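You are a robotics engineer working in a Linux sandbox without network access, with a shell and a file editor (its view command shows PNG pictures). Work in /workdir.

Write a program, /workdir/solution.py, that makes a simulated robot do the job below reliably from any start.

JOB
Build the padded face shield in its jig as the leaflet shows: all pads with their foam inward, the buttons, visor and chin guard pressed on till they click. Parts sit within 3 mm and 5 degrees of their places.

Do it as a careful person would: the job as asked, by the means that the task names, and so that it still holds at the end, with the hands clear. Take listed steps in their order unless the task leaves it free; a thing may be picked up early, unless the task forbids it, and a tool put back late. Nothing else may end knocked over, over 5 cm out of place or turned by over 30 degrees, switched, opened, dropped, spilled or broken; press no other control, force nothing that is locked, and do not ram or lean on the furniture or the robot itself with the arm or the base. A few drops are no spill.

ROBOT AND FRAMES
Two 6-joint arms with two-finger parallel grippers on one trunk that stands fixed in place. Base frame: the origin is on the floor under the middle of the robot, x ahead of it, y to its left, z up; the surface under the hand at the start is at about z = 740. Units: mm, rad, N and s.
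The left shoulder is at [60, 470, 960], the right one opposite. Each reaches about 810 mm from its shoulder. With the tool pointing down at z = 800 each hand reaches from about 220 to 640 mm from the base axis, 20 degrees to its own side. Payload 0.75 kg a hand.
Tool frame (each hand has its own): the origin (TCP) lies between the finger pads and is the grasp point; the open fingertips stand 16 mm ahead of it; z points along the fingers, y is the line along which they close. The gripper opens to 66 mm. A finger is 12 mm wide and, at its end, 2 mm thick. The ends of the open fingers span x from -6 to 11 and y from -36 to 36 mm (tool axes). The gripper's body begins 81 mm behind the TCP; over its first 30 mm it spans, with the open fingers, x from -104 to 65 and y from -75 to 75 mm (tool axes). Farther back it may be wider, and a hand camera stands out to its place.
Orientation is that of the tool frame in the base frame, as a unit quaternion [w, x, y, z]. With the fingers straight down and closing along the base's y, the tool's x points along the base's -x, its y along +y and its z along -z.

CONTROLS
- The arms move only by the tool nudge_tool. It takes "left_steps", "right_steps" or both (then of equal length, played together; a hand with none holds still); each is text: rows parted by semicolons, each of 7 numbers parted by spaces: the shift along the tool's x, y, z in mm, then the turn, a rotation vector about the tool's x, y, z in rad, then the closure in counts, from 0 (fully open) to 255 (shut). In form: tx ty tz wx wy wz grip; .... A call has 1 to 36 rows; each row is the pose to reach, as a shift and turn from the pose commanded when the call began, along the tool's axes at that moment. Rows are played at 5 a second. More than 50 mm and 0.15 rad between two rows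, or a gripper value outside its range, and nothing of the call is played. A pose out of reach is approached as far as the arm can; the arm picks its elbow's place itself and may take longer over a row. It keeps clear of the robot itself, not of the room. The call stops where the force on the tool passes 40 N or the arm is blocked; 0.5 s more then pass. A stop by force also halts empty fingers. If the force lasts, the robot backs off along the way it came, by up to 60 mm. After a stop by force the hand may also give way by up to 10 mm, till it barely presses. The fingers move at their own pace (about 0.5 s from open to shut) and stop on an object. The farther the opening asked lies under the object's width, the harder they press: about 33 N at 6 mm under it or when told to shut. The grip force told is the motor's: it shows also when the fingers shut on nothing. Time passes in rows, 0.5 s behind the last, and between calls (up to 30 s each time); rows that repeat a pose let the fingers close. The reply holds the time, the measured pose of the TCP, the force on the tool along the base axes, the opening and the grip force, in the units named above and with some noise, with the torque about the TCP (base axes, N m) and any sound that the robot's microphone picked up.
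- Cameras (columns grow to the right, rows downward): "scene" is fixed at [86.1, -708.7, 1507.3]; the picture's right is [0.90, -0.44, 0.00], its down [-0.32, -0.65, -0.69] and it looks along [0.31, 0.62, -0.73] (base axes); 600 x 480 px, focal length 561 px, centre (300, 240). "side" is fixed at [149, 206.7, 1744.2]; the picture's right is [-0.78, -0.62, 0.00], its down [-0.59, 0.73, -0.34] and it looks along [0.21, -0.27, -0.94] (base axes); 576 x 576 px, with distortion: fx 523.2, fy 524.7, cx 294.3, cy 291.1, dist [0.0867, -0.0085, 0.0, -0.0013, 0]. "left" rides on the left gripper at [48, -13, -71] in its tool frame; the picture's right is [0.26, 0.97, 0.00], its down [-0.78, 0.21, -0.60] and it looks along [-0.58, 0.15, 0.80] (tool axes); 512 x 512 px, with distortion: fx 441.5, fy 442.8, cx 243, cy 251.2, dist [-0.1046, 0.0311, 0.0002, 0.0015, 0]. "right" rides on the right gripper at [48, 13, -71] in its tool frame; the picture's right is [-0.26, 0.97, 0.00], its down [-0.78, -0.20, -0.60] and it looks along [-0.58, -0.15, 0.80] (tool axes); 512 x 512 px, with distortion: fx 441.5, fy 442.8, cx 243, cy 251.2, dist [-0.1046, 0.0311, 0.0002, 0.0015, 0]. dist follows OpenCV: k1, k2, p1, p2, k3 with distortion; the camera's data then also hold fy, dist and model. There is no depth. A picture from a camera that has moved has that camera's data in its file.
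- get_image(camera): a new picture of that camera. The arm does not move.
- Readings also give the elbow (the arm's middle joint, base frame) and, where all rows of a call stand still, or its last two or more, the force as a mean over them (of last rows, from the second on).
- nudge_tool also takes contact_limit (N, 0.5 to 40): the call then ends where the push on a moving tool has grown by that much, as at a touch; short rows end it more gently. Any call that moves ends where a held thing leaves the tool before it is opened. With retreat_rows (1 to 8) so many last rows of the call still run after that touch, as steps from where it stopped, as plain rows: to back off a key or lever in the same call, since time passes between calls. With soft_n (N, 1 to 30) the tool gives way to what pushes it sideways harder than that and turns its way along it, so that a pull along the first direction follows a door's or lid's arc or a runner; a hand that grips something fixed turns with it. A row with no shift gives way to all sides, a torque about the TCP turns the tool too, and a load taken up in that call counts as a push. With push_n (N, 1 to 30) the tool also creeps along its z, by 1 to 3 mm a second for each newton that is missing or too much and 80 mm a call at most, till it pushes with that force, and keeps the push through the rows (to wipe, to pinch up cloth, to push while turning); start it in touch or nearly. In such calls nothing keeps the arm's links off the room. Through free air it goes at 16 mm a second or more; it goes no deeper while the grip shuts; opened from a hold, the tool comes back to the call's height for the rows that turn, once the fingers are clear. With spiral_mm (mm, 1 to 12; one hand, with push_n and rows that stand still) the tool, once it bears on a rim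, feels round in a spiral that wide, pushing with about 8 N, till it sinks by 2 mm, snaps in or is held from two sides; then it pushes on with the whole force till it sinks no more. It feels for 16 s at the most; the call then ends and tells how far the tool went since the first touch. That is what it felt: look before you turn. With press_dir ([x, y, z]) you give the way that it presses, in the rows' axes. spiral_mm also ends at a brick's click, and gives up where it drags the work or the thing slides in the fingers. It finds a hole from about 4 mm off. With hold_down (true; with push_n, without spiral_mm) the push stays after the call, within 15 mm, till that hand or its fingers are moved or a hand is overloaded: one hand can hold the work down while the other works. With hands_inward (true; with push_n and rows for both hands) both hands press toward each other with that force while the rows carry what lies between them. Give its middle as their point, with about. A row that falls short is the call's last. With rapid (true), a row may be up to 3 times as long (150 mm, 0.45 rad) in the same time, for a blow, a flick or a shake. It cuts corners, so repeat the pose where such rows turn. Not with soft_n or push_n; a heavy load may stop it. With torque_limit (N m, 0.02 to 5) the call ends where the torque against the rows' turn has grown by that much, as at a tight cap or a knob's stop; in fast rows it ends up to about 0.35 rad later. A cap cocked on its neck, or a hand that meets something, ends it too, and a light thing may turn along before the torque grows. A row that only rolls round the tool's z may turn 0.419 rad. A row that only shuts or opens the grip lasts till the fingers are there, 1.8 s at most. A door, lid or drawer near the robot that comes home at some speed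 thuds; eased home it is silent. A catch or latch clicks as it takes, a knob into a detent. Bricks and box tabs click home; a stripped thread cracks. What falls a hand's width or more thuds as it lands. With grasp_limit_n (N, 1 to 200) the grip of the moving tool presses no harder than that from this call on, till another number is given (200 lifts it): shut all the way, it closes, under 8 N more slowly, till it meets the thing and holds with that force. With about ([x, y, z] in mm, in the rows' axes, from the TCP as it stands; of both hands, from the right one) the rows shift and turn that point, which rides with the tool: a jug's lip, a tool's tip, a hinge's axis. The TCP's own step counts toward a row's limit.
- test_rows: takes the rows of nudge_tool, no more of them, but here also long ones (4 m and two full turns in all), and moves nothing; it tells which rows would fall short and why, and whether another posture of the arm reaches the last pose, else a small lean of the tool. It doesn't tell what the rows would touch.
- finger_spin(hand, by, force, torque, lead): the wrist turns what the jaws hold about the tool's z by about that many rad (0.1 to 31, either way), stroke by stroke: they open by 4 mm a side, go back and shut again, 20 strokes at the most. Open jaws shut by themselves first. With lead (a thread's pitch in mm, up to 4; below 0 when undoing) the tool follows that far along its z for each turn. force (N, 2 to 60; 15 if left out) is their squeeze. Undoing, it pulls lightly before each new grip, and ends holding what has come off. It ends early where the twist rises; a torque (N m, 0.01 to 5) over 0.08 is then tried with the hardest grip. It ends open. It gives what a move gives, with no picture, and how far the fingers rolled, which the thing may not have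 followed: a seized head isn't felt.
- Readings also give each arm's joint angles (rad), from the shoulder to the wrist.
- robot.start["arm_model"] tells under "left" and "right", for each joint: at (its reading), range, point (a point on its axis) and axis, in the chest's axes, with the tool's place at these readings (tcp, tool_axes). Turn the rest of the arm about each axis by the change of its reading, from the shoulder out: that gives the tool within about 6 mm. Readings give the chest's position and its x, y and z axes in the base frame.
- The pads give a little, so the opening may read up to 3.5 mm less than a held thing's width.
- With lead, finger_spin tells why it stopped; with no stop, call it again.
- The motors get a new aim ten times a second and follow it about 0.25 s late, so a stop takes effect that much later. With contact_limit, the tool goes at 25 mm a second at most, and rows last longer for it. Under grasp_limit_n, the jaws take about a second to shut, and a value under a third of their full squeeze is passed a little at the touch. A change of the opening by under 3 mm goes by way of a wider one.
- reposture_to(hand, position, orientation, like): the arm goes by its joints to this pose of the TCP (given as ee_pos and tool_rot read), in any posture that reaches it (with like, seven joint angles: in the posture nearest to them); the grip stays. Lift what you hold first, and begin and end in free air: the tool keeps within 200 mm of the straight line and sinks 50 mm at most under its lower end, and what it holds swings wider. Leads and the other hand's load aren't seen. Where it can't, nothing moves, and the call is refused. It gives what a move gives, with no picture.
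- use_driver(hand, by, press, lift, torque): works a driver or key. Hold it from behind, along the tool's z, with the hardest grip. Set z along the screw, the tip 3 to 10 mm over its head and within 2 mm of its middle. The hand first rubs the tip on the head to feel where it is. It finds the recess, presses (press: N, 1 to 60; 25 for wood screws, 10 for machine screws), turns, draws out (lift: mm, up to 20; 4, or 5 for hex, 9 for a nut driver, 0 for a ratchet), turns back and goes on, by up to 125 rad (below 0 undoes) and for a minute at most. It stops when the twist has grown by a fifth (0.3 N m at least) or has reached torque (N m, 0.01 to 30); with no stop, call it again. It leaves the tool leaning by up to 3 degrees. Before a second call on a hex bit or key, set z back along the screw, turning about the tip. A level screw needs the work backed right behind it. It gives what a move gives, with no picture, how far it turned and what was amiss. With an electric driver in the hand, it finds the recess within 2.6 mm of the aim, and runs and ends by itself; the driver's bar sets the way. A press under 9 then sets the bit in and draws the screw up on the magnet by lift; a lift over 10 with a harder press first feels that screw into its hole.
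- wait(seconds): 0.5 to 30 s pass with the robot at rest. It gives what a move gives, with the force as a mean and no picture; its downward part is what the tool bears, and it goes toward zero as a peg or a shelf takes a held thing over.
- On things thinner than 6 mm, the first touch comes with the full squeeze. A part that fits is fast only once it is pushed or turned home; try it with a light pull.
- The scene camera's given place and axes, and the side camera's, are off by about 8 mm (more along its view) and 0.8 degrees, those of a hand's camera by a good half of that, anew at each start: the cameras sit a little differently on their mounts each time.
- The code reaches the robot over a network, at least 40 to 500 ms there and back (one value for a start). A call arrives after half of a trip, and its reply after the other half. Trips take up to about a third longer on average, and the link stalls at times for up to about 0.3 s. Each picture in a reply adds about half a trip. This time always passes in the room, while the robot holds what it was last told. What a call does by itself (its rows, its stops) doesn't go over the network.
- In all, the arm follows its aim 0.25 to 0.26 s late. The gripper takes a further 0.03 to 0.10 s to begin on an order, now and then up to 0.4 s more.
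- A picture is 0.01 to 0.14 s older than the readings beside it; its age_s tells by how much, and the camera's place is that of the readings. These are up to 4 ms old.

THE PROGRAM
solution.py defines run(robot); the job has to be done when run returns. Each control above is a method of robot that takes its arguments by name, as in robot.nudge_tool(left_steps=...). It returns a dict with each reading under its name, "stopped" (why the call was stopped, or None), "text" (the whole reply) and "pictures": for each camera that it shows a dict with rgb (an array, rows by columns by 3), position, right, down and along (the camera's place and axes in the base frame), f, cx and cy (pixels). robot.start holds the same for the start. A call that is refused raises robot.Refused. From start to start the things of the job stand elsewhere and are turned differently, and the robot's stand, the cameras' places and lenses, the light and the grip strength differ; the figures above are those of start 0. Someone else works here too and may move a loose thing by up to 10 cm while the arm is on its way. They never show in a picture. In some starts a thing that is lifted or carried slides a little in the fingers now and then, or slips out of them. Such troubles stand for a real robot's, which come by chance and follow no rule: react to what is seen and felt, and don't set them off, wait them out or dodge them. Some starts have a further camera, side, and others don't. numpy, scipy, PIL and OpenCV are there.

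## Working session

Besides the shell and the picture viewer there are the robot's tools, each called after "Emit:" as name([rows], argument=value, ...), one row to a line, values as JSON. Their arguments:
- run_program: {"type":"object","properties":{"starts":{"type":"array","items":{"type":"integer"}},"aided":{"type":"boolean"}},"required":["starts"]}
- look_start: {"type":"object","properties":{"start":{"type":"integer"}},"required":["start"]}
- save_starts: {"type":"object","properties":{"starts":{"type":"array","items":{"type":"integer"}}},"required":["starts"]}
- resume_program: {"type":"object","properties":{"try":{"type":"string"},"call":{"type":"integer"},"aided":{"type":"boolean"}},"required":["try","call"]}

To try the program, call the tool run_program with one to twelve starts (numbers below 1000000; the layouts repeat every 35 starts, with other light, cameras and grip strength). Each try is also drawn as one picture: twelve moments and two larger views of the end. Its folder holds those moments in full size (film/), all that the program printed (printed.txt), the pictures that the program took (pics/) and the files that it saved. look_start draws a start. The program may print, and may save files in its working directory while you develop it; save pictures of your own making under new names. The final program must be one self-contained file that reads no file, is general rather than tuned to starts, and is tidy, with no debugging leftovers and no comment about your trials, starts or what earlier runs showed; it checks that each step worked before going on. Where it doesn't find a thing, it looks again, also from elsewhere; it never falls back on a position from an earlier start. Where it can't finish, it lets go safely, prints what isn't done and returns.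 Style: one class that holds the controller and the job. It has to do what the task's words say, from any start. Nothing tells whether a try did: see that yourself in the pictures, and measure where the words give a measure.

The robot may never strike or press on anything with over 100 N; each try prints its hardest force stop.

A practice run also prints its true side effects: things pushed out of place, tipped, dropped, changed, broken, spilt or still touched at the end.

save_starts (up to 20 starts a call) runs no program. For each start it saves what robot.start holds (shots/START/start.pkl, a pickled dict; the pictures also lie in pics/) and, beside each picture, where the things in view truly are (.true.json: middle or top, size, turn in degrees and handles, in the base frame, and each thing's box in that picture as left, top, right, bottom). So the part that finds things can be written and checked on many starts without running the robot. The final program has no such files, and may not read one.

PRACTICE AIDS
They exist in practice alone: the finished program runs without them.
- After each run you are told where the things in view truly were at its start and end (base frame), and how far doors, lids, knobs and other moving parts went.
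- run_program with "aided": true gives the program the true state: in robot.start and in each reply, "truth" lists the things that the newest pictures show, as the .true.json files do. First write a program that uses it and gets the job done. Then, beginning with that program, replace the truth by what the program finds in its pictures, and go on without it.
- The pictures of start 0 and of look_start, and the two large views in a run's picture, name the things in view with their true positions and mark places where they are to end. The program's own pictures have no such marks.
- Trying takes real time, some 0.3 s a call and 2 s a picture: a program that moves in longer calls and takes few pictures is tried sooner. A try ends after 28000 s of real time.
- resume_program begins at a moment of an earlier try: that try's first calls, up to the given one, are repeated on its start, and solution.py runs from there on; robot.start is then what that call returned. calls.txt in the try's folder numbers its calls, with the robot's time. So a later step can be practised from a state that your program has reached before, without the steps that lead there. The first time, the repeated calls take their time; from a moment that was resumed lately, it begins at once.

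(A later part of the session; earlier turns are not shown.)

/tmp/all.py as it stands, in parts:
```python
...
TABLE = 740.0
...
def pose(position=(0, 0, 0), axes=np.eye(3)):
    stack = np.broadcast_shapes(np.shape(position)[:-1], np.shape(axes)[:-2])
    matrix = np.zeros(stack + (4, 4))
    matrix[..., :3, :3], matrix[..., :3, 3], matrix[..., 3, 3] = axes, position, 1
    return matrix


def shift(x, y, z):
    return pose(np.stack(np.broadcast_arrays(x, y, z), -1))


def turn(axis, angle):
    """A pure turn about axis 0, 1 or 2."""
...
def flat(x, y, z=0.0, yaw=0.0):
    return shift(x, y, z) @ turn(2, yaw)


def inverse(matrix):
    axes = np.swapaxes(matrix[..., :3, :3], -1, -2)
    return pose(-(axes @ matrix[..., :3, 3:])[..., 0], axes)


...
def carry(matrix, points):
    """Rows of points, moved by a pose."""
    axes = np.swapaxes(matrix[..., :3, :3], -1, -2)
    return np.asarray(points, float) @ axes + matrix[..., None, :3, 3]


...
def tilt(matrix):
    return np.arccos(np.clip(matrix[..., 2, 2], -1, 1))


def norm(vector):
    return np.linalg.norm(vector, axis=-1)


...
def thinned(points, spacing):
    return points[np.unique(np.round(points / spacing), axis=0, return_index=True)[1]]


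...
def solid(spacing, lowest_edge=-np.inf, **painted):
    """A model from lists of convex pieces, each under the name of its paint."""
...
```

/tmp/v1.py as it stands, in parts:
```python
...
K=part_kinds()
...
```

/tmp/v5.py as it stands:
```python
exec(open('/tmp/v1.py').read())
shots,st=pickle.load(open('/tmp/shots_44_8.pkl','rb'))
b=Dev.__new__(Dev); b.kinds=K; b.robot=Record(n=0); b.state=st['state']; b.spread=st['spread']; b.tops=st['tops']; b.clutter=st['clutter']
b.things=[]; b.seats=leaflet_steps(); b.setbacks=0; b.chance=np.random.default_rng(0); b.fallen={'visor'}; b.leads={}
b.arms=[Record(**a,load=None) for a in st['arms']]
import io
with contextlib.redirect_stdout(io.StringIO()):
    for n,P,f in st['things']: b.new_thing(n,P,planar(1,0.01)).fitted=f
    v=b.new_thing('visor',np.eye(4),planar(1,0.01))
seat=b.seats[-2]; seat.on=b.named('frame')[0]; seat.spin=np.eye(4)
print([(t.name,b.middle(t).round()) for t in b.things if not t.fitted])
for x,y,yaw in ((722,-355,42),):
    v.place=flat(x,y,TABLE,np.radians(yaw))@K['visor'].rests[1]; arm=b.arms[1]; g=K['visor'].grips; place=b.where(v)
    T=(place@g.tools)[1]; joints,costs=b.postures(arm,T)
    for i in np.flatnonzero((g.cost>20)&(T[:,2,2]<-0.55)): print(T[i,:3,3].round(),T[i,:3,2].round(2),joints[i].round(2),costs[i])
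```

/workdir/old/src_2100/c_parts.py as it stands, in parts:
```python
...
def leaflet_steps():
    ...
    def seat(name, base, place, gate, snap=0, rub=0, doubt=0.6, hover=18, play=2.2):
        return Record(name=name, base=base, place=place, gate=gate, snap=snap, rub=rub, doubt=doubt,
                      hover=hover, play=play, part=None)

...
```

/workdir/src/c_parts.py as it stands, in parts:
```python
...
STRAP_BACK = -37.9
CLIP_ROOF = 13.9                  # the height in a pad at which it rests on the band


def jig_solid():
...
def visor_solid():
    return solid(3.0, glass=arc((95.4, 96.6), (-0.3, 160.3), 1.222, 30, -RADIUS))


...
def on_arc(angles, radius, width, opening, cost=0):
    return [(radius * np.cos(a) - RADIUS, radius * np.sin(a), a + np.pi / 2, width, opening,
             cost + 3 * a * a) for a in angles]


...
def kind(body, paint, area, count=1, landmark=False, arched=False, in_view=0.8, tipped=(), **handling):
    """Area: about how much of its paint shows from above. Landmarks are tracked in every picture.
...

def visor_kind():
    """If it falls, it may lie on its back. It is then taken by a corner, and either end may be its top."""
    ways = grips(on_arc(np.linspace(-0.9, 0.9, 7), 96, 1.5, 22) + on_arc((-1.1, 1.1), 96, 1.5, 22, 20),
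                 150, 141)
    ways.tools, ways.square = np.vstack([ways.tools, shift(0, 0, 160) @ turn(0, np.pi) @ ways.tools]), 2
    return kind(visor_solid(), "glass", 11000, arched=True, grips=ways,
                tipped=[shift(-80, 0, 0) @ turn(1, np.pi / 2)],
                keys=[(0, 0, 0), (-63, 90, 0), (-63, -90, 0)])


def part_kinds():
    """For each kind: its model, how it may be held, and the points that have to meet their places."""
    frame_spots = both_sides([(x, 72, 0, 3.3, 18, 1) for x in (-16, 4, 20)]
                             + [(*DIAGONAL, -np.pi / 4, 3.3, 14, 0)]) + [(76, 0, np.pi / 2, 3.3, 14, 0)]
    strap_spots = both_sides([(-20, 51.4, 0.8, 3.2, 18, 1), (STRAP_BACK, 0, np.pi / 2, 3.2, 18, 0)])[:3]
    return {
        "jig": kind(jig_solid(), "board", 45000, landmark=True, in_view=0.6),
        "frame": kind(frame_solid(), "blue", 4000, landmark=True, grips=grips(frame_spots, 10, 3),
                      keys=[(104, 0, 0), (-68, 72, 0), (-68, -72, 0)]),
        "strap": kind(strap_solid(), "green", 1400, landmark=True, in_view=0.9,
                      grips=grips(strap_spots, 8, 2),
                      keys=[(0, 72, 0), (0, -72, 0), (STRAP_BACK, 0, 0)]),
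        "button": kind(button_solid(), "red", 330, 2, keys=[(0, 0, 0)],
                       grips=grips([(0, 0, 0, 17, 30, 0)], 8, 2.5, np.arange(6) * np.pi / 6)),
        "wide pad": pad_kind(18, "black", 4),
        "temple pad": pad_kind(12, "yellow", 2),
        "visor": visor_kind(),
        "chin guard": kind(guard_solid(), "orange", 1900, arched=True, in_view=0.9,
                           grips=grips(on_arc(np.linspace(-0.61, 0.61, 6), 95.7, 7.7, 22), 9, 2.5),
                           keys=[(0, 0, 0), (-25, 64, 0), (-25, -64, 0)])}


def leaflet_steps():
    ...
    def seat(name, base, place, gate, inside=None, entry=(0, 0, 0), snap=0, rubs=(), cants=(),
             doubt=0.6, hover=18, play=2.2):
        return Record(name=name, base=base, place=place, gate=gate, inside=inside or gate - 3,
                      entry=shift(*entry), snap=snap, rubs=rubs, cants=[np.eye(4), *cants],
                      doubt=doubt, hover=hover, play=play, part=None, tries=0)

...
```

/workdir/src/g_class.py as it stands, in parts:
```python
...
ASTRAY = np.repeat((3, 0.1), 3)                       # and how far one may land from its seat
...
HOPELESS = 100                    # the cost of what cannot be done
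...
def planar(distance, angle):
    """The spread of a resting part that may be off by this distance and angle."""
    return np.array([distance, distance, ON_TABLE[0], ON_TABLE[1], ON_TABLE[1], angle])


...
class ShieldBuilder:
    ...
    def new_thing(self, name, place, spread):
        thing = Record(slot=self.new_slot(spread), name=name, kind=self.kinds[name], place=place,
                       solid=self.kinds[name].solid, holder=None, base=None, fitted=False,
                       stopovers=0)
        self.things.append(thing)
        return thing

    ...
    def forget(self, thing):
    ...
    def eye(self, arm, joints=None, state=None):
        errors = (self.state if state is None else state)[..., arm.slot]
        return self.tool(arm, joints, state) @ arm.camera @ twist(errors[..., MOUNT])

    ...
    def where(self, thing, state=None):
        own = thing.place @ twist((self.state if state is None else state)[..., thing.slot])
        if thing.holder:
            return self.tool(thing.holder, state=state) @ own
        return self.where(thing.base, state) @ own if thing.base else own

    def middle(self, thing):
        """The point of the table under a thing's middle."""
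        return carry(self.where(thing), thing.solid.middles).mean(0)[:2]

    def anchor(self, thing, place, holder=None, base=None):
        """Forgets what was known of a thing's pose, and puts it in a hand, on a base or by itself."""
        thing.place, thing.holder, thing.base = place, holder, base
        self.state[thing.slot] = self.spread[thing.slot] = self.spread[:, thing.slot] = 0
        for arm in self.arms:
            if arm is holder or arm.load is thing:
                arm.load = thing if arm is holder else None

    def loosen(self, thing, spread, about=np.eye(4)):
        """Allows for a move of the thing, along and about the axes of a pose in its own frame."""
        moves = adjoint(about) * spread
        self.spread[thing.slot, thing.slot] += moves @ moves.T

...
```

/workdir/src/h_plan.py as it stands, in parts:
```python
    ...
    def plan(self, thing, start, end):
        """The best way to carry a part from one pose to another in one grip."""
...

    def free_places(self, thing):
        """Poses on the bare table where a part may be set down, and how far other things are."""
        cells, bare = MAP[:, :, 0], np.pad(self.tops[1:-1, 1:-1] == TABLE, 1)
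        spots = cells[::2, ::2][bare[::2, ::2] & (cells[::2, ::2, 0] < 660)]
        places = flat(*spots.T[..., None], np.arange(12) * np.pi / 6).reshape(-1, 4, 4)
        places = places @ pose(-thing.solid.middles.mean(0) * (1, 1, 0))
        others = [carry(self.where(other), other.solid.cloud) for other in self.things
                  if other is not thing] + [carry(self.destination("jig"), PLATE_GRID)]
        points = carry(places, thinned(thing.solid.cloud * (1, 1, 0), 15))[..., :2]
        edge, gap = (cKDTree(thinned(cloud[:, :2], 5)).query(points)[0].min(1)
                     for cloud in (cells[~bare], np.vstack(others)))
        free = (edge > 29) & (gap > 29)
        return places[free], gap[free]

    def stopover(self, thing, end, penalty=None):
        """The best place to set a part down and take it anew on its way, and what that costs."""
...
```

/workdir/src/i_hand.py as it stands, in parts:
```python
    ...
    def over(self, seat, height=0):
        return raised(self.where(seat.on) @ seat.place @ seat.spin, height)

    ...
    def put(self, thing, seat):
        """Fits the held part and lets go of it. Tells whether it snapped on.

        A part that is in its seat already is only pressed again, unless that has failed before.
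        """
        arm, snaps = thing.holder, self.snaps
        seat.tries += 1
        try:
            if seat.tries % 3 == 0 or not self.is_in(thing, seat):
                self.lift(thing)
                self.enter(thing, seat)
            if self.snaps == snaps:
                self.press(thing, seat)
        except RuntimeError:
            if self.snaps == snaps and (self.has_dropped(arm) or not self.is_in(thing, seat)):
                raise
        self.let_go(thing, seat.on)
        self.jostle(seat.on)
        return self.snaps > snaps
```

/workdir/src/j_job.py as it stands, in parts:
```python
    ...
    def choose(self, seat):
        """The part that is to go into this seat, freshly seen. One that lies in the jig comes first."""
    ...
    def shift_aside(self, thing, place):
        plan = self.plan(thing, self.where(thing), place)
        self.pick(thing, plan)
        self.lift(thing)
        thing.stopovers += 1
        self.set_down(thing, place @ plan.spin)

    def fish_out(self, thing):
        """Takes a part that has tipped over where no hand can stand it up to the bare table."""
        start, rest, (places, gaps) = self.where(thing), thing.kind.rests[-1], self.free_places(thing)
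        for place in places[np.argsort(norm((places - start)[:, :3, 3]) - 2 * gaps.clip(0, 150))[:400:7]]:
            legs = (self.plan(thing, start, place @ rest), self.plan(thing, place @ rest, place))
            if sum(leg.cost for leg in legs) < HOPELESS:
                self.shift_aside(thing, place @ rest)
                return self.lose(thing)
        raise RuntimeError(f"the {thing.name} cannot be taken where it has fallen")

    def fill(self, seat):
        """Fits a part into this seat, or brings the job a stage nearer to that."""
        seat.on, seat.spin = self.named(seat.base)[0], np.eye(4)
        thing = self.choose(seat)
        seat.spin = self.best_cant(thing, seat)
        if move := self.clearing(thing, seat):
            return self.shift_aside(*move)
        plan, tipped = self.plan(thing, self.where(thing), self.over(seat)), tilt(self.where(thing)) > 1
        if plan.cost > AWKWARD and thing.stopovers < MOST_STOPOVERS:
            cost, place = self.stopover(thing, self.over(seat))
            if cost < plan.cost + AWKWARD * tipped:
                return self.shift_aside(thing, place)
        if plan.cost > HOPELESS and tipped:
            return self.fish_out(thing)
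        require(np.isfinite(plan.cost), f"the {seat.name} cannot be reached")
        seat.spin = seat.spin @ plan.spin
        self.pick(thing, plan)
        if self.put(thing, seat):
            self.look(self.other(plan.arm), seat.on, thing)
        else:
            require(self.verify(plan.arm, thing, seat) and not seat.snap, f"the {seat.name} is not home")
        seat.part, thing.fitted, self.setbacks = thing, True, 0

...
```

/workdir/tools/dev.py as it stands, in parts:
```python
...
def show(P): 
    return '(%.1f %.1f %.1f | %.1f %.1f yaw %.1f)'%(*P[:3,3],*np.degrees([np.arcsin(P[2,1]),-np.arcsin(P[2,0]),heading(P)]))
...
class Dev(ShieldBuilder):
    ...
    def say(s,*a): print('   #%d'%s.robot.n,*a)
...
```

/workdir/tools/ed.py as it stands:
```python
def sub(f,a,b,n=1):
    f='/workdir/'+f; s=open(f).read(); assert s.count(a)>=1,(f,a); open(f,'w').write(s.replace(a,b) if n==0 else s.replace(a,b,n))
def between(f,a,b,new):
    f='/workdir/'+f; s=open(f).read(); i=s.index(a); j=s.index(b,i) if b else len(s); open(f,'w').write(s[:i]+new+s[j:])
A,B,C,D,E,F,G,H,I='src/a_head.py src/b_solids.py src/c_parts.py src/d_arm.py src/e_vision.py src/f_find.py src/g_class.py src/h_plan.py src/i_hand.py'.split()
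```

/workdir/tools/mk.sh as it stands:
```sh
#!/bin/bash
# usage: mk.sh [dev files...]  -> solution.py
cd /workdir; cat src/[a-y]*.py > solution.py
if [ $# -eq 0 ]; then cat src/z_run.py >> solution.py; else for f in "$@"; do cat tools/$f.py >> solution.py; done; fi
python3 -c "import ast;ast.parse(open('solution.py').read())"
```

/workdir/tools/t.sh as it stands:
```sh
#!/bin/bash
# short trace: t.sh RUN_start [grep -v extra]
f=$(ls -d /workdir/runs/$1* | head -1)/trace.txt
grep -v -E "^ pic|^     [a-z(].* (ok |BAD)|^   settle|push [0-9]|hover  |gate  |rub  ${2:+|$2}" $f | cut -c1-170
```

Emit:
run_program(starts=[1,4,8], aided=true)

```text
start 1: the program ran to its end; ended at 744 s after 318 calls; force stops 0; side effects: none; picture: runs/045_start1/film.png
truly, at the start (base frame, mm): shield frame middle [312.0, 395.0, 753.0], turned -82.0 degrees; back strap middle [511.0, 280.0, 747.0], turned -50.0 degrees; wide pad middle [235.0, 141.0, 749.0], turned -177.0 degrees; wide pad middle [598.0, 92.0, 749.0], turned -28.0 degrees; wide pad middle [280.0, -108.0, 749.0], turned 77.0 degrees; wide pad middle [344.0, -356.0, 749.0], turned -2.0 degrees; temple pad middle [280.0, -403.0, 749.0], turned 56.0 degrees; temple pad middle [325.0, -249.0, 749.0], turned 159.0 degrees; strap button middle [297.0, -59.0, 746.0], turned 177.0 degrees; strap button middle [318.0, 248.0, 746.0], turned -82.0 degrees; shield visor middle [458.0, -155.0, 820.0], turned -166.0 degrees; chin guard middle [482.0, -336.0, 747.0], turned 50.0 degrees
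truly, at the end (base frame, mm): shield frame middle [426.0, 79.0, 761.0], turned -90.0 degrees; back strap middle [511.0, 280.0, 747.0], turned -50.0 degrees; wide pad middle [235.0, 141.0, 749.0], turned -177.0 degrees; wide pad middle [598.0, 92.0, 749.0], turned -28.0 degrees; wide pad middle [280.0, -108.0, 749.0], turned 77.0 degrees; wide pad middle [344.0, -356.0, 749.0], turned -2.0 degrees; temple pad middle [280.0, -403.0, 749.0], turned 56.0 degrees; temple pad middle [325.0, -249.0, 749.0], turned 159.0 degrees; strap button middle [297.0, -59.0, 746.0], turned 177.0 degrees; strap button middle [318.0, 248.0, 746.0], turned -82.0 degrees; shield visor middle [671.0, -355.0, 772.0], turned -121.0 degrees; chin guard middle [482.0, -336.0, 747.0], turned 50.0 degrees; clip packet middle [360.0, -480.0, 751.0], turned -95.0 degrees; ear saver bundle middle [270.0, -530.0, 750.0], turned -86.0 degrees; elastic roll middle [360.0, -580.0, 750.0], turned -90.0 degrees; pad packet middle [460.0, -540.0, 751.0], turned -95.0 degrees
calls 318 pics 83 cpu 267 setbacks 8 stuck 0 Not done: fit the visor, fit the chin guard.

start 4: the program ran to its end; ended at 1012 s after 585 calls; force stops 0; side effects: none; picture: runs/045_start4/film.png
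truly, at the start (base frame, mm): shield frame middle [392.0, 356.0, 753.0], turned 42.0 degrees; back strap middle [638.0, 304.0, 747.0], turned 118.0 degrees; wide pad middle [371.0, 91.0, 749.0], turned -75.0 degrees; wide pad middle [321.0, -289.0, 749.0], turned -123.0 degrees; wide pad middle [509.0, -130.0, 749.0], turned 43.0 degrees; wide pad middle [559.0, -229.0, 749.0], turned 97.0 degrees; temple pad middle [562.0, -304.0, 749.0], turned 81.0 degrees; temple pad middle [368.0, -72.0, 749.0], turned 23.0 degrees; strap button middle [361.0, -120.0, 746.0], turned 37.0 degrees; strap button middle [318.0, -118.0, 746.0], turned -156.0 degrees; shield visor middle [652.0, -116.0, 820.0], turned 103.0 degrees; chin guard middle [413.0, -389.0, 747.0], turned -171.0 degrees; clip packet middle [460.0, -480.0, 751.0], turned -95.0 degrees; ear saver bundle middle [370.0, -530.0, 750.0], turned -86.0 degrees
truly, at the end (base frame, mm): shield frame middle [526.0, 80.0, 761.0], turned -90.0 degrees; back strap middle [638.0, 304.0, 747.0], turned 118.0 degrees; wide pad middle [371.0, 91.0, 749.0], turned -75.0 degrees; wide pad middle [321.0, -289.0, 749.0], turned -123.0 degrees; wide pad middle [509.0, -130.0, 749.0], turned 43.0 degrees; wide pad middle [559.0, -229.0, 749.0], turned 97.0 degrees; temple pad middle [564.0, -300.0, 749.0], turned 62.0 degrees; temple pad middle [368.0, -72.0, 749.0], turned 23.0 degrees; strap button middle [361.0, -120.0, 746.0], turned 37.0 degrees; strap button middle [318.0, -118.0, 746.0], turned -156.0 degrees; shield visor middle [581.0, 79.0, 831.0], turned 89.0 degrees; chin guard middle [413.0, -389.0, 747.0], turned -171.0 degrees; ear saver bundle middle [370.0, -530.0, 750.0], turned -86.0 degrees; clip packet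 middle [460.0, -480.0, 751.0], turned -95.0 degrees; elastic roll middle [460.0, -580.0, 750.0], turned -90.0 degrees; pad packet middle [559.0, -544.0, 751.0], turned -94.0 degrees
calls 585 pics 127 cpu 251 setbacks 8 stuck 1 Not done: fit the visor, fit the chin guard.

start 8: the program ran to its end; ended at 617 s after 321 calls; force stops 0; side effects: none; picture: runs/045_start8/film.png
truly, at the start (base frame, mm): shield frame middle [345.0, 297.0, 753.0], turned 72.0 degrees; back strap middle [715.0, 352.0, 747.0], turned -35.0 degrees; wide pad middle [454.0, -440.0, 749.0], turned -84.0 degrees; wide pad middle [515.0, -239.0, 749.0], turned 118.0 degrees; wide pad middle [378.0, -358.0, 749.0], turned 87.0 degrees; wide pad middle [329.0, -309.0, 749.0], turned 173.0 degrees; temple pad middle [313.0, -423.0, 749.0], turned 144.0 degrees; temple pad middle [582.0, -358.0, 749.0], turned 35.0 degrees; strap button middle [252.0, -136.0, 746.0], turned -155.0 degrees; strap button middle [504.0, 198.0, 746.0], turned -172.0 degrees; shield visor middle [626.0, -196.0, 820.0], turned 90.0 degrees; chin guard middle [346.0, -206.0, 747.0], turned -75.0 degrees; clip packet middle [410.0, -530.0, 751.0], turned -95.0 degrees
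truly, at the end (base frame, mm): shield frame middle [475.0, 30.0, 761.0], turned -90.0 degrees; back strap middle [715.0, 352.0, 747.0], turned -35.0 degrees; wide pad middle [454.0, -440.0, 749.0], turned -84.0 degrees; wide pad middle [515.0, -239.0, 749.0], turned 118.0 degrees; wide pad middle [378.0, -358.0, 749.0], turned 87.0 degrees; wide pad middle [329.0, -309.0, 749.0], turned 173.0 degrees; temple pad middle [313.0, -423.0, 749.0], turned 144.0 degrees; temple pad middle [580.0, -357.0, 749.0], turned 35.0 degrees; strap button middle [252.0, -136.0, 746.0], turned -155.0 degrees; strap button middle [504.0, 198.0, 746.0], turned -172.0 degrees; shield visor middle [529.0, 30.0, 831.0], turned -90.0 degrees; chin guard middle [549.0, 30.0, 911.0], turned -90.0 degrees; ear saver bundle middle [320.0, -580.0, 750.0], turned -86.0 degrees; clip packet middle [410.0, -530.0, 751.0], turned -95.0 degrees; elastic roll middle [410.0, -630.0, 750.0], turned -90.0 degrees; pad packet middle [510.0, -590.0, 751.0], turned -95.0 degrees
calls 321 pics 72 cpu 122 setbacks 1 stuck 0 The face shield is built.
```

```bash
cd /workdir; for s in 1 4 8; do echo "--- $s"; tools/t.sh 045_start$s "INSPECT|inspected|misfit" | awk '/===== visor/{f=1} f' | head -42; done
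```

```text
--- 1
   #163 ===== visor right cost 4.0 w 1.5 lean 35 cant 0 skew -0 [ 455. -165.]
   #172 picked [-0.9  0.  -1.5] gap 0.2
   #178 DROP from (598.6 -321.7 763.5 | -0.1 17.6 yaw -29.7) [{'centre': [665.0, -364.0, 774.0], 'size': [182.0, 64.0, 160.0], 'yaw': -121.0, 'tilt': 90, 'foot_top_z': [7
Setback: dropped on purpose.
   #178 forget visor [ 600.62 -323.28]
   #198 new visor (732.4 -400.1 742.6 | 5.8 84.2 yaw -122.4)
   #201 stopover inf visor False
Setback: the visor cannot be taken where it has fallen.
   #220 stopover inf visor False
Setback: the visor cannot be taken where it has fallen.
   #241 stopover inf visor False
Setback: the visor cannot be taken where it has fallen.
   #259 stopover inf visor False
Setback: the visor cannot be taken where it has fallen.
   #278 stopover inf visor False
Setback: the visor cannot be taken where it has fallen.
   #295 stopover inf visor False
Setback: the visor cannot be taken where it has fallen.
   #313 stopover inf visor False
Setback: the visor cannot be taken where it has fallen.
Not done: fit the visor, fit the chin guard.
--- 4
   #108 ===== visor right cost 13.7 w 1.5 lean 49 cant 0 skew -0 [ 645. -122.]
   #120 picked [-1.   0.  -1.3] gap 0.4
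   #126 DROP from (610.4 -377.1 762.2 | -0.2 16.9 yaw 89.8) [{'centre': [597.0, -377.0, 773.0], 'size': [182.0, 64.0, 160.0], 'yaw': -72.0, 'tilt': 91, 'foot_top_z': [737
Setback: dropped on purpose.
   #126 forget visor [ 610.38 -375.37]
   #144 refind temple pad right False 
   #144 new visor (520.8 -400.2 742.7 | -5.6 84.4 yaw -71.6)
   #147 stopover 34.2 visor [320. 181.]
   #147 ===== visor right cost 30.3 w 1.5 lean 49 cant 0 skew -0 [ 597. -377.]
   #158 picked [-1.9 -0.  -0. ] gap 0.2
   #198 ===== visor left cost 3.8 w 1.5 lean 28 cant 0 skew 0 [342. 172.]
   #206 picked [-1. -0.  1.] gap 0.2
      lineup   #208 (-291.8 105.3 16.8 | 0.1 -0.3 yaw 151.1) doubt 6.42 sdz 2.3 F [-0.5 -1.2 -7.3] gap 0.2
   #214 refind visor right False 
      pressed  #237 (0.1 4.2 -0.9 | 0.6 1.5 yaw 0.1) doubt 0.75 sdz 0.6 F [ 2.7 -1.2 19.8] gap 0.2
      end2     #242 (-0.7 1.3 -0.2 | 0.2 -0.0 yaw 0.2) doubt 0.32 sdz 0.4
Setback: the visor is not home.
   #263 ===== visor left cost 3.9 w 1.5 lean 35 cant 0 skew -0 [592.  75.]
   #273 picked [-1.2  0.  -1.4] gap 0.2
      pressed  #279 (-1.4 2.1 0.1 | 0.4 0.2 yaw 0.0) doubt 6.53 sdz 2.3 F [-7.8  3.7 16.3] gap 0.2
   #284 refind visor right None 
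      end4     #291 (-1.2 -0.5 -0.3 | 0.1 0.2 yaw -0.4) doubt 0.33 sdz 0.4
Setback: the visor is not home.
   #311 ===== visor left cost 4.7 w 1.5 lean 28 cant 0 skew 0 [591.  75.]
   #322 picked [-0.7 -0.  -0.8] gap 0.2
      lineup   #324 (0.5 0.4 29.7 | -0.2 -0.7 yaw 1.2) doubt 0.85 sdz 0.7 F [ 1.1  0.  -7.6] gap 0.2
   #328 refind visor right False 
      stuck    #348 (1.0 -0.3 11.9 | -0.3 -0.8 yaw -0.1) doubt 0.54 sdz 0.4 F [ 5.4 -4.2  0.2] gap 0.2
      pressed  #360 (0.2 0.6 0.4 | 0.5 -0.5 yaw -0.0) doubt 0.76 sdz 0.5 F [-3.7  1.7 14.8] gap 0.2
      end3     #368 (-1.2 0.2 -0.1 | -0.1 0.3 yaw 0.2) doubt 0.33 sdz 0.3
Setback: the visor is not home.
   #391 ===== visor left cost 4.2 w 1.5 lean 28 cant 0 skew 0 [593.  77.]
   #406 picked [0.9 0.  1. ] gap 0.2
      pressed  #413 (0.7 0.4 -0.8 | 0.5 -0.3 yaw -0.1) doubt 6.45 sdz 2.3 F [-3.5  1.5 15.3] gap 0.2
   #418 refind visor right None 
      end3     #420 (0.9 1.0 -0.3 | 0.5 -0.4 yaw -0.1) doubt 0.29 sdz 0.4
Setback: the visor is not home.
   #439 ===== visor left cost 3.9 w 1.5 lean 35 cant 0 skew -0 [593.  75.]
   #450 picked [-1.7  0.  -1.3] gap 0.2
      pressed  #456 (0.1 0.9 0.1 | 0.4 -0.3 yaw -0.1) doubt 6.52 sdz 2.3 F [ 3.2 -2.9 16. ] gap 0.2
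   #461 refind visor right None 
      end3     #464 (-1.2 0.5 -0.4 | 0.1 0.1 yaw -0.0) doubt 0.51 sdz 0.4
--- 8
   #113 ===== visor right cost 3.2 w 1.5 lean 28 cant 0 skew -0 [ 626. -200.]
   #123 picked [ 1.5  0.  -2.3] gap 0.6
   #131 DROP from (638.4 -467.1 762.2 | 0.1 17.2 yaw 89.8) [{'centre': [641.0, -390.0, 772.0], 'size': [182.0, 64.0, 160.0], 'yaw': -4.0, 'tilt': 90, 'foot_top_z': [728.0
Setback: dropped on purpose.
   #131 forget visor [ 637.51 -464.76]
   #149 refind temple pad right False 
   #149 forget temple pad [ 588.16 -360.4 ]
   #149 new visor (639.2 -475.7 745.2 | 7.1 82.8 yaw -179.4)
   #152 stopover 31.6 visor [ 663. -280.]
   #152 ===== visor right cost 27.4 w 1.5 lean 42 cant 0 skew -0 [ 648. -395.]
   #162 picked [-1.8  0.  -1.9] gap 0.1
   #202 new temple pad (586.9 -358.6 740.0 | 0.0 -0.0 yaw -146.3)
   #202 ===== visor right cost 4.8 w 1.5 lean 28 cant 0 skew 0 [ 639. -281.]
   #212 picked [ 0.2 -0.  -0.1] gap 0.1
      lineup   #214 (95.1 -302.9 21.0 | 0.4 -0.2 yaw 0.1) doubt 1.25 sdz 0.8 F [ 1.5  1.1 -8.2] gap 0.1
   #235 nudge_tool None ['heard: snap']
      pressed  #235 (0.1 -1.7 1.0 | -1.0 -0.0 yaw -0.3) doubt 0.62 sdz 0.5 F [-11.1  -9.8   1.1] gap 0.1
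   #245 ===== chin guard left cost 4.3 w 7.7 lean 35 cant 0 skew -0 [ 357. -209.]
   #260 picked [-0.6  0.  -2.2] gap 6.6
      lineup   #262 (-198.0 -232.4 -131.6 | 0.0 -0.5 yaw 15.7) doubt 2.79 sdz 2.6 F [  6.6 -23.   -7.7] gap 6.6
   #292 nudge_tool None ['heard: snap']
      pressed  #292 (1.0 0.8 -0.0 | 0.8 0.7 yaw 0.1) doubt 0.58 sdz 0.6 F [1.2 0.1 4.8] gap 6.6
   #311 refind frame left None 
      end3     #314 (-0.5 0.3 -0.2 | -0.1 0.1 yaw -0.4) doubt 0.10 sdz 0.1
The face shield is built.
```

```bash
cd /workdir; cat > /tmp/e7.py <<'E'
exec(open('/workdir/tools/ed.py').read())
C='src/c_parts.py'; J='src/j_job.py'; G='src/g_class.py'; I='src/i_hand.py'; P='src/h_plan.py'
sub(C,'''it rests on the band
''','''it rests on the band
END_FOR_END = shift(0, 0, 160) @ turn(0, np.pi)     # turns the visor on its head
''')
between(C,'def visor_kind():','def part_kinds','''def visor_kind():
    """It is held by its top. If it falls, it may lie on its back, and is then taken by any corner."""
    top = grips(on_arc(np.linspace(-0.9, 0.9, 7), 96, 1.5, 22) + on_arc((-1.1, 1.1), 96, 1.5, 22, 20),
                150, 141)
    both = Record(tools=np.hstack([top.tools, END_FOR_END @ top.tools]), square=1, width=np.tile(top.width, 2),
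                  opening=np.tile(top.opening, 2), cost=np.tile(top.cost, 2), skew_cost=np.inf)
    return kind(visor_solid(), "glass", 11000, arched=True, keys=[(0, 0, 0), (-63, 90, 0), (-63, -90, 0)],
                grips=both, tipped=[shift(-80, 0, 0) @ turn(1, np.pi / 2)])


''')
sub(C,"play=play, part=None, tries=0)","play=play, part=None)")
sub(G,"                       stopovers=0)","                       fell_over=tilt(place) > 1, stopovers=0, tries=0)")
sub(I,"        seat.tries += 1\n","        thing.tries += 1\n")
sub(I,"if seat.tries % 3 == 0","if thing.tries % 3 == 0")
sub(P,'''    def free_places(self, thing):
        """Poses on the bare table where a part may be set down, and how far other things are."""
''','''    def free_places(self, thing, rest=np.eye(4)):
        """Poses on the bare table where a part may be set down so, and how far other things are."""
''')
sub(P,"        places = places @ pose(-thing.solid.middles.mean(0) * (1, 1, 0))\n","        places = places @ pose(-carry(rest, thing.solid.middles).mean(0) * (1, 1, 0))\n")
sub(P,"thinned(thing.solid.cloud * (1, 1, 0), 15))","thinned(carry(rest, thing.solid.cloud) * (1, 1, 0), 15))")
between(J,'    def fish_out(','    def fill(','''    def fish_out(self, thing):
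        """Lays a part that no hand can stand up from where it is on the bare table, where one can."""
        start, rest = self.where(thing), thing.kind.rests[-1]
        places, gaps = self.free_places(thing, rest)
        for place in places[np.argsort(norm((places - start)[:, :3, 3]) - 2 * gaps.clip(0, 150))[:700:7]]:
            legs = ((start, place @ rest), (place @ rest, place))
            if all(self.plan(thing, *leg).cost < HOPELESS / 2 for leg in legs):
                self.shift_aside(thing, place @ rest)
                self.anchor(thing, place @ rest)
                return self.loosen(thing, ASTRAY)
        raise RuntimeError(f"the {thing.name} cannot be taken where it has fallen")

''')
sub(J,'''        thing = self.choose(seat)
''','''        thing = self.choose(seat)
        if thing.name == "visor" and thing.fell_over and thing.tries > 1:
            # Its ends look alike. If it does not click after it was stood up, it stands on its head.
            place = self.where(thing) @ END_FOR_END
            self.forget(thing)
            thing = self.new_thing(thing.name, place, planar(1, 0.01))
''')
E
python3 /tmp/e7.py; tools/mk.sh dev x11; sed -n '1,/^print(\[/p' /tmp/v4.py > /tmp/v5.py; cat >> /tmp/v5.py <<'E'
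class Stop(Exception): pass
def sa(thing,place):
    p=b.plan(thing,b.where(thing),place); q=b.plan(thing,place,place@inverse(K['visor'].rests[1]))
    print('   to',b.middle(thing).round(),'->',place[:2,3].round(),'top dir %.0f'%np.degrees(np.arctan2(place[1,2],place[0,2])),p.arm.name,'%.1f'%p.cost,q.arm.name,'%.1f'%q.cost,'%.0fs'%(time.time()-t))
b.shift_aside=sa; b.anchor=lambda *a:None
for P in [b.over(seat)@END_FOR_END]+[flat(600,-330,TABLE,np.radians(y))@K['visor'].rests[1] for y in (0,45,90,135,180,-45,-90)]:
    v.place=P; t=time.time()
    with contextlib.redirect_stdout(io.StringIO()): c,pl=b.stopover(v,b.over(seat))
    print(show(P),'stop %.1f'%c)
    if not np.isfinite(c):
        try: b.fish_out(v)
        except RuntimeError as e: print('   ',e,'%.0fs'%(time.time()-t))
E
python3 /tmp/v5.py
```

```text
[('jig', array([428.,  28.])), ('chin guard', array([ 357., -208.])), ('visor', array([-23.,  -0.]))]
(569.9 27.6 910.7 | 0.0 0.1 yaw 0.1) stop inf
   to [547.  27.] -> [580. 460.] top dir -90 left 28.7 left 27.8 2s
(520.0 -330.0 740.0 | 0.0 90.0 yaw 0.0) stop inf
   to [ 600. -330.] -> [ 680. -409.] top dir 120 right 28.2 right 28.1 5s
(543.4 -386.6 740.0 | 0.0 90.0 yaw 45.0) stop inf
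   to [ 600. -330.] -> [ 580. -200.] top dir -90 right 30.0 right 28.2 7s
(600.0 -410.0 740.0 | 0.0 90.0 yaw 90.0) stop 31.9
(656.6 -386.6 740.0 | 0.0 90.0 yaw 135.0) stop inf
   to [ 600. -330.] -> [ 640. -450.] top dir 90 right 30.6 right 27.4 2s
(680.0 -330.0 740.0 | 0.0 90.0 yaw 180.0) stop 32.1
(543.4 -273.4 740.0 | 0.0 90.0 yaw -45.0) stop 33.2
(600.0 -250.0 740.0 | 0.0 90.0 yaw -90.0) stop 33.2
```

```bash
cd /workdir; sed -i 's|cost < HOPELESS / 2 for leg|cost < HOPELESS for leg|' src/j_job.py; cat >> tools/dev.py <<'E'
    def fish_out(s,thing):
        s.say('FISH',show(s.where(thing))); super().fish_out(thing)
E
tools/mk.sh dev topple x11
```

```text
(no output)
```

Emit:
run_program(starts=[4,5,6,7], aided=true)

```text
start 4: the program ran to its end; ended at 533 s after 274 calls; force stops 0; side effects: none; picture: runs/046_start4/film.png
truly, at the start (base frame, mm): shield frame middle [392.0, 356.0, 753.0], turned 42.0 degrees; back strap middle [638.0, 304.0, 747.0], turned 118.0 degrees; wide pad middle [371.0, 91.0, 749.0], turned -75.0 degrees; wide pad middle [321.0, -289.0, 749.0], turned -123.0 degrees; wide pad middle [509.0, -130.0, 749.0], turned 43.0 degrees; wide pad middle [559.0, -229.0, 749.0], turned 97.0 degrees; temple pad middle [562.0, -304.0, 749.0], turned 81.0 degrees; temple pad middle [368.0, -72.0, 749.0], turned 23.0 degrees; strap button middle [361.0, -120.0, 746.0], turned 37.0 degrees; strap button middle [318.0, -118.0, 746.0], turned -156.0 degrees; shield visor middle [652.0, -116.0, 820.0], turned 103.0 degrees; chin guard middle [413.0, -389.0, 747.0], turned -171.0 degrees; clip packet middle [460.0, -480.0, 751.0], turned -95.0 degrees; ear saver bundle middle [370.0, -530.0, 750.0], turned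 -86.0 degrees
truly, at the end (base frame, mm): shield frame middle [526.0, 79.0, 761.0], turned -90.0 degrees; back strap middle [638.0, 304.0, 747.0], turned 118.0 degrees; wide pad middle [371.0, 91.0, 749.0], turned -75.0 degrees; wide pad middle [321.0, -289.0, 749.0], turned -123.0 degrees; wide pad middle [507.0, -110.0, 749.0], turned 17.0 degrees; wide pad middle [574.0, -240.0, 749.0], turned 62.0 degrees; temple pad middle [562.0, -304.0, 749.0], turned 81.0 degrees; temple pad middle [368.0, -72.0, 749.0], turned 23.0 degrees; strap button middle [361.0, -120.0, 746.0], turned 37.0 degrees; strap button middle [318.0, -118.0, 746.0], turned -156.0 degrees; shield visor middle [523.0, -197.0, 772.0], turned 112.0 degrees; chin guard middle [413.0, -389.0, 747.0], turned -171.0 degrees; ear saver bundle middle [370.0, -530.0, 750.0], turned -86.0 degrees; clip packet middle [460.0, -480.0, 751.0], turned -95.0 degrees; elastic roll middle [460.0, -580.0, 750.0], turned -90.0 degrees; pad packet middle [560.0, -540.0, 751.0], turned -95.0 degrees
calls 274 pics 66 cpu 129 setbacks 8 stuck 0 Not done: fit the visor, fit the chin guard.

start 5: the program ran to its end; ended at 1321 s after 741 calls; force stops 0; side effects: none; picture: runs/046_start5/film.png
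truly, at the start (base frame, mm): shield frame middle [476.0, 227.0, 753.0], turned 89.0 degrees; back strap middle [685.0, 202.0, 747.0], turned -121.0 degrees; wide pad middle [326.0, -94.0, 749.0], turned 118.0 degrees; wide pad middle [450.0, -529.0, 749.0], turned 132.0 degrees; wide pad middle [480.0, -309.0, 749.0], turned 132.0 degrees; wide pad middle [386.0, -477.0, 749.0], turned -39.0 degrees; temple pad middle [411.0, -278.0, 749.0], turned 119.0 degrees; temple pad middle [691.0, -173.0, 749.0], turned 124.0 degrees; strap button middle [530.0, -263.0, 746.0], turned 37.0 degrees; strap button middle [484.0, 97.0, 746.0], turned 60.0 degrees; shield visor middle [629.0, -328.0, 820.0], turned -96.0 degrees; chin guard middle [437.0, -398.0, 747.0], turned 15.0 degrees
truly, at the end (base frame, mm): shield frame middle [525.0, -69.0, 761.0], turned -90.0 degrees; back strap middle [685.0, 202.0, 747.0], turned -121.0 degrees; wide pad middle [326.0, -94.0, 749.0], turned 118.0 degrees; wide pad middle [450.0, -529.0, 749.0], turned 132.0 degrees; wide pad middle [480.0, -309.0, 749.0], turned 132.0 degrees; wide pad middle [386.0, -477.0, 749.0], turned -39.0 degrees; temple pad middle [411.0, -278.0, 749.0], turned 119.0 degrees; temple pad middle [691.0, -173.0, 749.0], turned 124.0 degrees; strap button middle [530.0, -263.0, 746.0], turned 37.0 degrees; strap button middle [484.0, 97.0, 746.0], turned 60.0 degrees; shield visor middle [579.0, -69.0, 831.0], turned -90.0 degrees; chin guard middle [599.0, -69.0, 911.0], turned -90.0 degrees; ear saver bundle middle [370.0, -680.0, 750.0], turned -86.0 degrees; clip packet middle [460.0, -630.0, 751.0], turned -95.0 degrees; elastic roll middle [460.0, -730.0, 750.0], turned -90.0 degrees
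calls 741 pics 166 cpu 262 setbacks 5 stuck 3 The face shield is built.

start 6: the program ran to its end; ended at 1199 s after 638 calls; force stops 0; side effects: none; picture: runs/046_start6/film.png
truly, at the start (base frame, mm): shield frame middle [401.0, 216.0, 753.0], turned -3.0 degrees; back strap middle [568.0, 140.0, 747.0], turned -90.0 degrees; wide pad middle [455.0, -219.0, 749.0], turned -29.0 degrees; wide pad middle [397.0, -270.0, 749.0], turned -173.0 degrees; wide pad middle [464.0, -349.0, 749.0], turned 159.0 degrees; wide pad middle [315.0, -268.0, 749.0], turned 19.0 degrees; temple pad middle [304.0, -14.0, 749.0], turned 71.0 degrees; temple pad middle [557.0, -222.0, 749.0], turned 13.0 degrees; strap button middle [296.0, -143.0, 746.0], turned 62.0 degrees; strap button middle [391.0, 78.0, 746.0], turned 117.0 degrees; shield visor middle [631.0, -350.0, 820.0], turned -155.0 degrees; chin guard middle [508.0, -491.0, 747.0], turned -149.0 degrees; leaflet middle [769.0, -38.0, 873.0], turned -84.0 degrees
truly, at the end (base frame, mm): shield frame middle [475.0, -70.0, 761.0], turned -90.0 degrees; back strap middle [568.0, 140.0, 747.0], turned -90.0 degrees; wide pad middle [455.0, -219.0, 749.0], turned -29.0 degrees; wide pad middle [397.0, -270.0, 749.0], turned -173.0 degrees; wide pad middle [464.0, -349.0, 749.0], turned 159.0 degrees; wide pad middle [315.0, -268.0, 749.0], turned 19.0 degrees; temple pad middle [304.0, -14.0, 749.0], turned 71.0 degrees; temple pad middle [557.0, -222.0, 749.0], turned 13.0 degrees; strap button middle [296.0, -143.0, 746.0], turned 62.0 degrees; strap button middle [391.0, 78.0, 746.0], turned 117.0 degrees; shield visor middle [530.0, -69.0, 831.0], turned -89.0 degrees;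 chin guard middle [549.0, -69.0, 911.0], turned -89.0 degrees; clip packet middle [410.0, -630.0, 751.0], turned -95.0 degrees; ear saver bundle middle [320.0, -680.0, 750.0], turned -86.0 degrees; elastic roll middle [410.0, -730.0, 750.0], turned -90.0 degrees; pad packet middle [510.0, -690.0, 751.0], turned -95.0 degrees
calls 638 pics 143 cpu 216 setbacks 6 stuck 1 The face shield is built.

start 7: the program ran to its end; ended at 1056 s after 557 calls; force stops 0; side effects: none; picture: runs/046_start7/film.png
truly, at the start (base frame, mm): shield frame middle [360.0, 310.0, 753.0], turned -114.0 degrees; back strap middle [581.0, 298.0, 747.0], turned -127.0 degrees; wide pad middle [295.0, 38.0, 749.0], turned 179.0 degrees; wide pad middle [272.0, -179.0, 749.0], turned -26.0 degrees; wide pad middle [458.0, -159.0, 749.0], turned -18.0 degrees; wide pad middle [511.0, -178.0, 749.0], turned 98.0 degrees; temple pad middle [373.0, -472.0, 749.0], turned -155.0 degrees; temple pad middle [370.0, -266.0, 749.0], turned 100.0 degrees; strap button middle [519.0, 136.0, 746.0], turned -59.0 degrees; strap button middle [308.0, -110.0, 746.0], turned -128.0 degrees; shield visor middle [492.0, -321.0, 820.0], turned -27.0 degrees; chin guard middle [620.0, -172.0, 747.0], turned -34.0 degrees; clip packet middle [410.0, -580.0, 751.0], turned -95.0 degrees; pad packet middle [510.0, -640.0, 751.0], turned -95.0 degrees; ear saver bundle middle [320.0, -630.0, 750.0], turned -86.0 degrees; elastic roll middle [410.0, -680.0, 750.0], turned -90.0 degrees
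truly, at the end (base frame, mm): shield frame middle [475.0, -20.0, 761.0], turned -90.0 degrees; back strap middle [581.0, 298.0, 747.0], turned -127.0 degrees; wide pad middle [295.0, 38.0, 749.0], turned 179.0 degrees; wide pad middle [272.0, -179.0, 749.0], turned -26.0 degrees; wide pad middle [458.0, -159.0, 749.0], turned -18.0 degrees; wide pad middle [511.0, -178.0, 749.0], turned 98.0 degrees; temple pad middle [373.0, -472.0, 749.0], turned -155.0 degrees; temple pad middle [370.0, -266.0, 749.0], turned 100.0 degrees; strap button middle [519.0, 136.0, 746.0], turned -59.0 degrees; strap button middle [308.0, -110.0, 746.0], turned -128.0 degrees; shield visor middle [529.0, -20.0, 831.0], turned -90.0 degrees; chin guard middle [549.0, -20.0, 911.0], turned -90.0 degrees; clip packet middle [410.0, -580.0, 751.0], turned -95.0 degrees; ear saver bundle middle [320.0, -630.0, 750.0], turned -86.0 degrees; elastic roll middle [410.0, -680.0, 750.0], turned -90.0 degrees; pad packet middle [510.0, -640.0, 751.0], turned -95.0 degrees
calls 557 pics 124 cpu 181 setbacks 3 stuck 0 The face shield is built.
```

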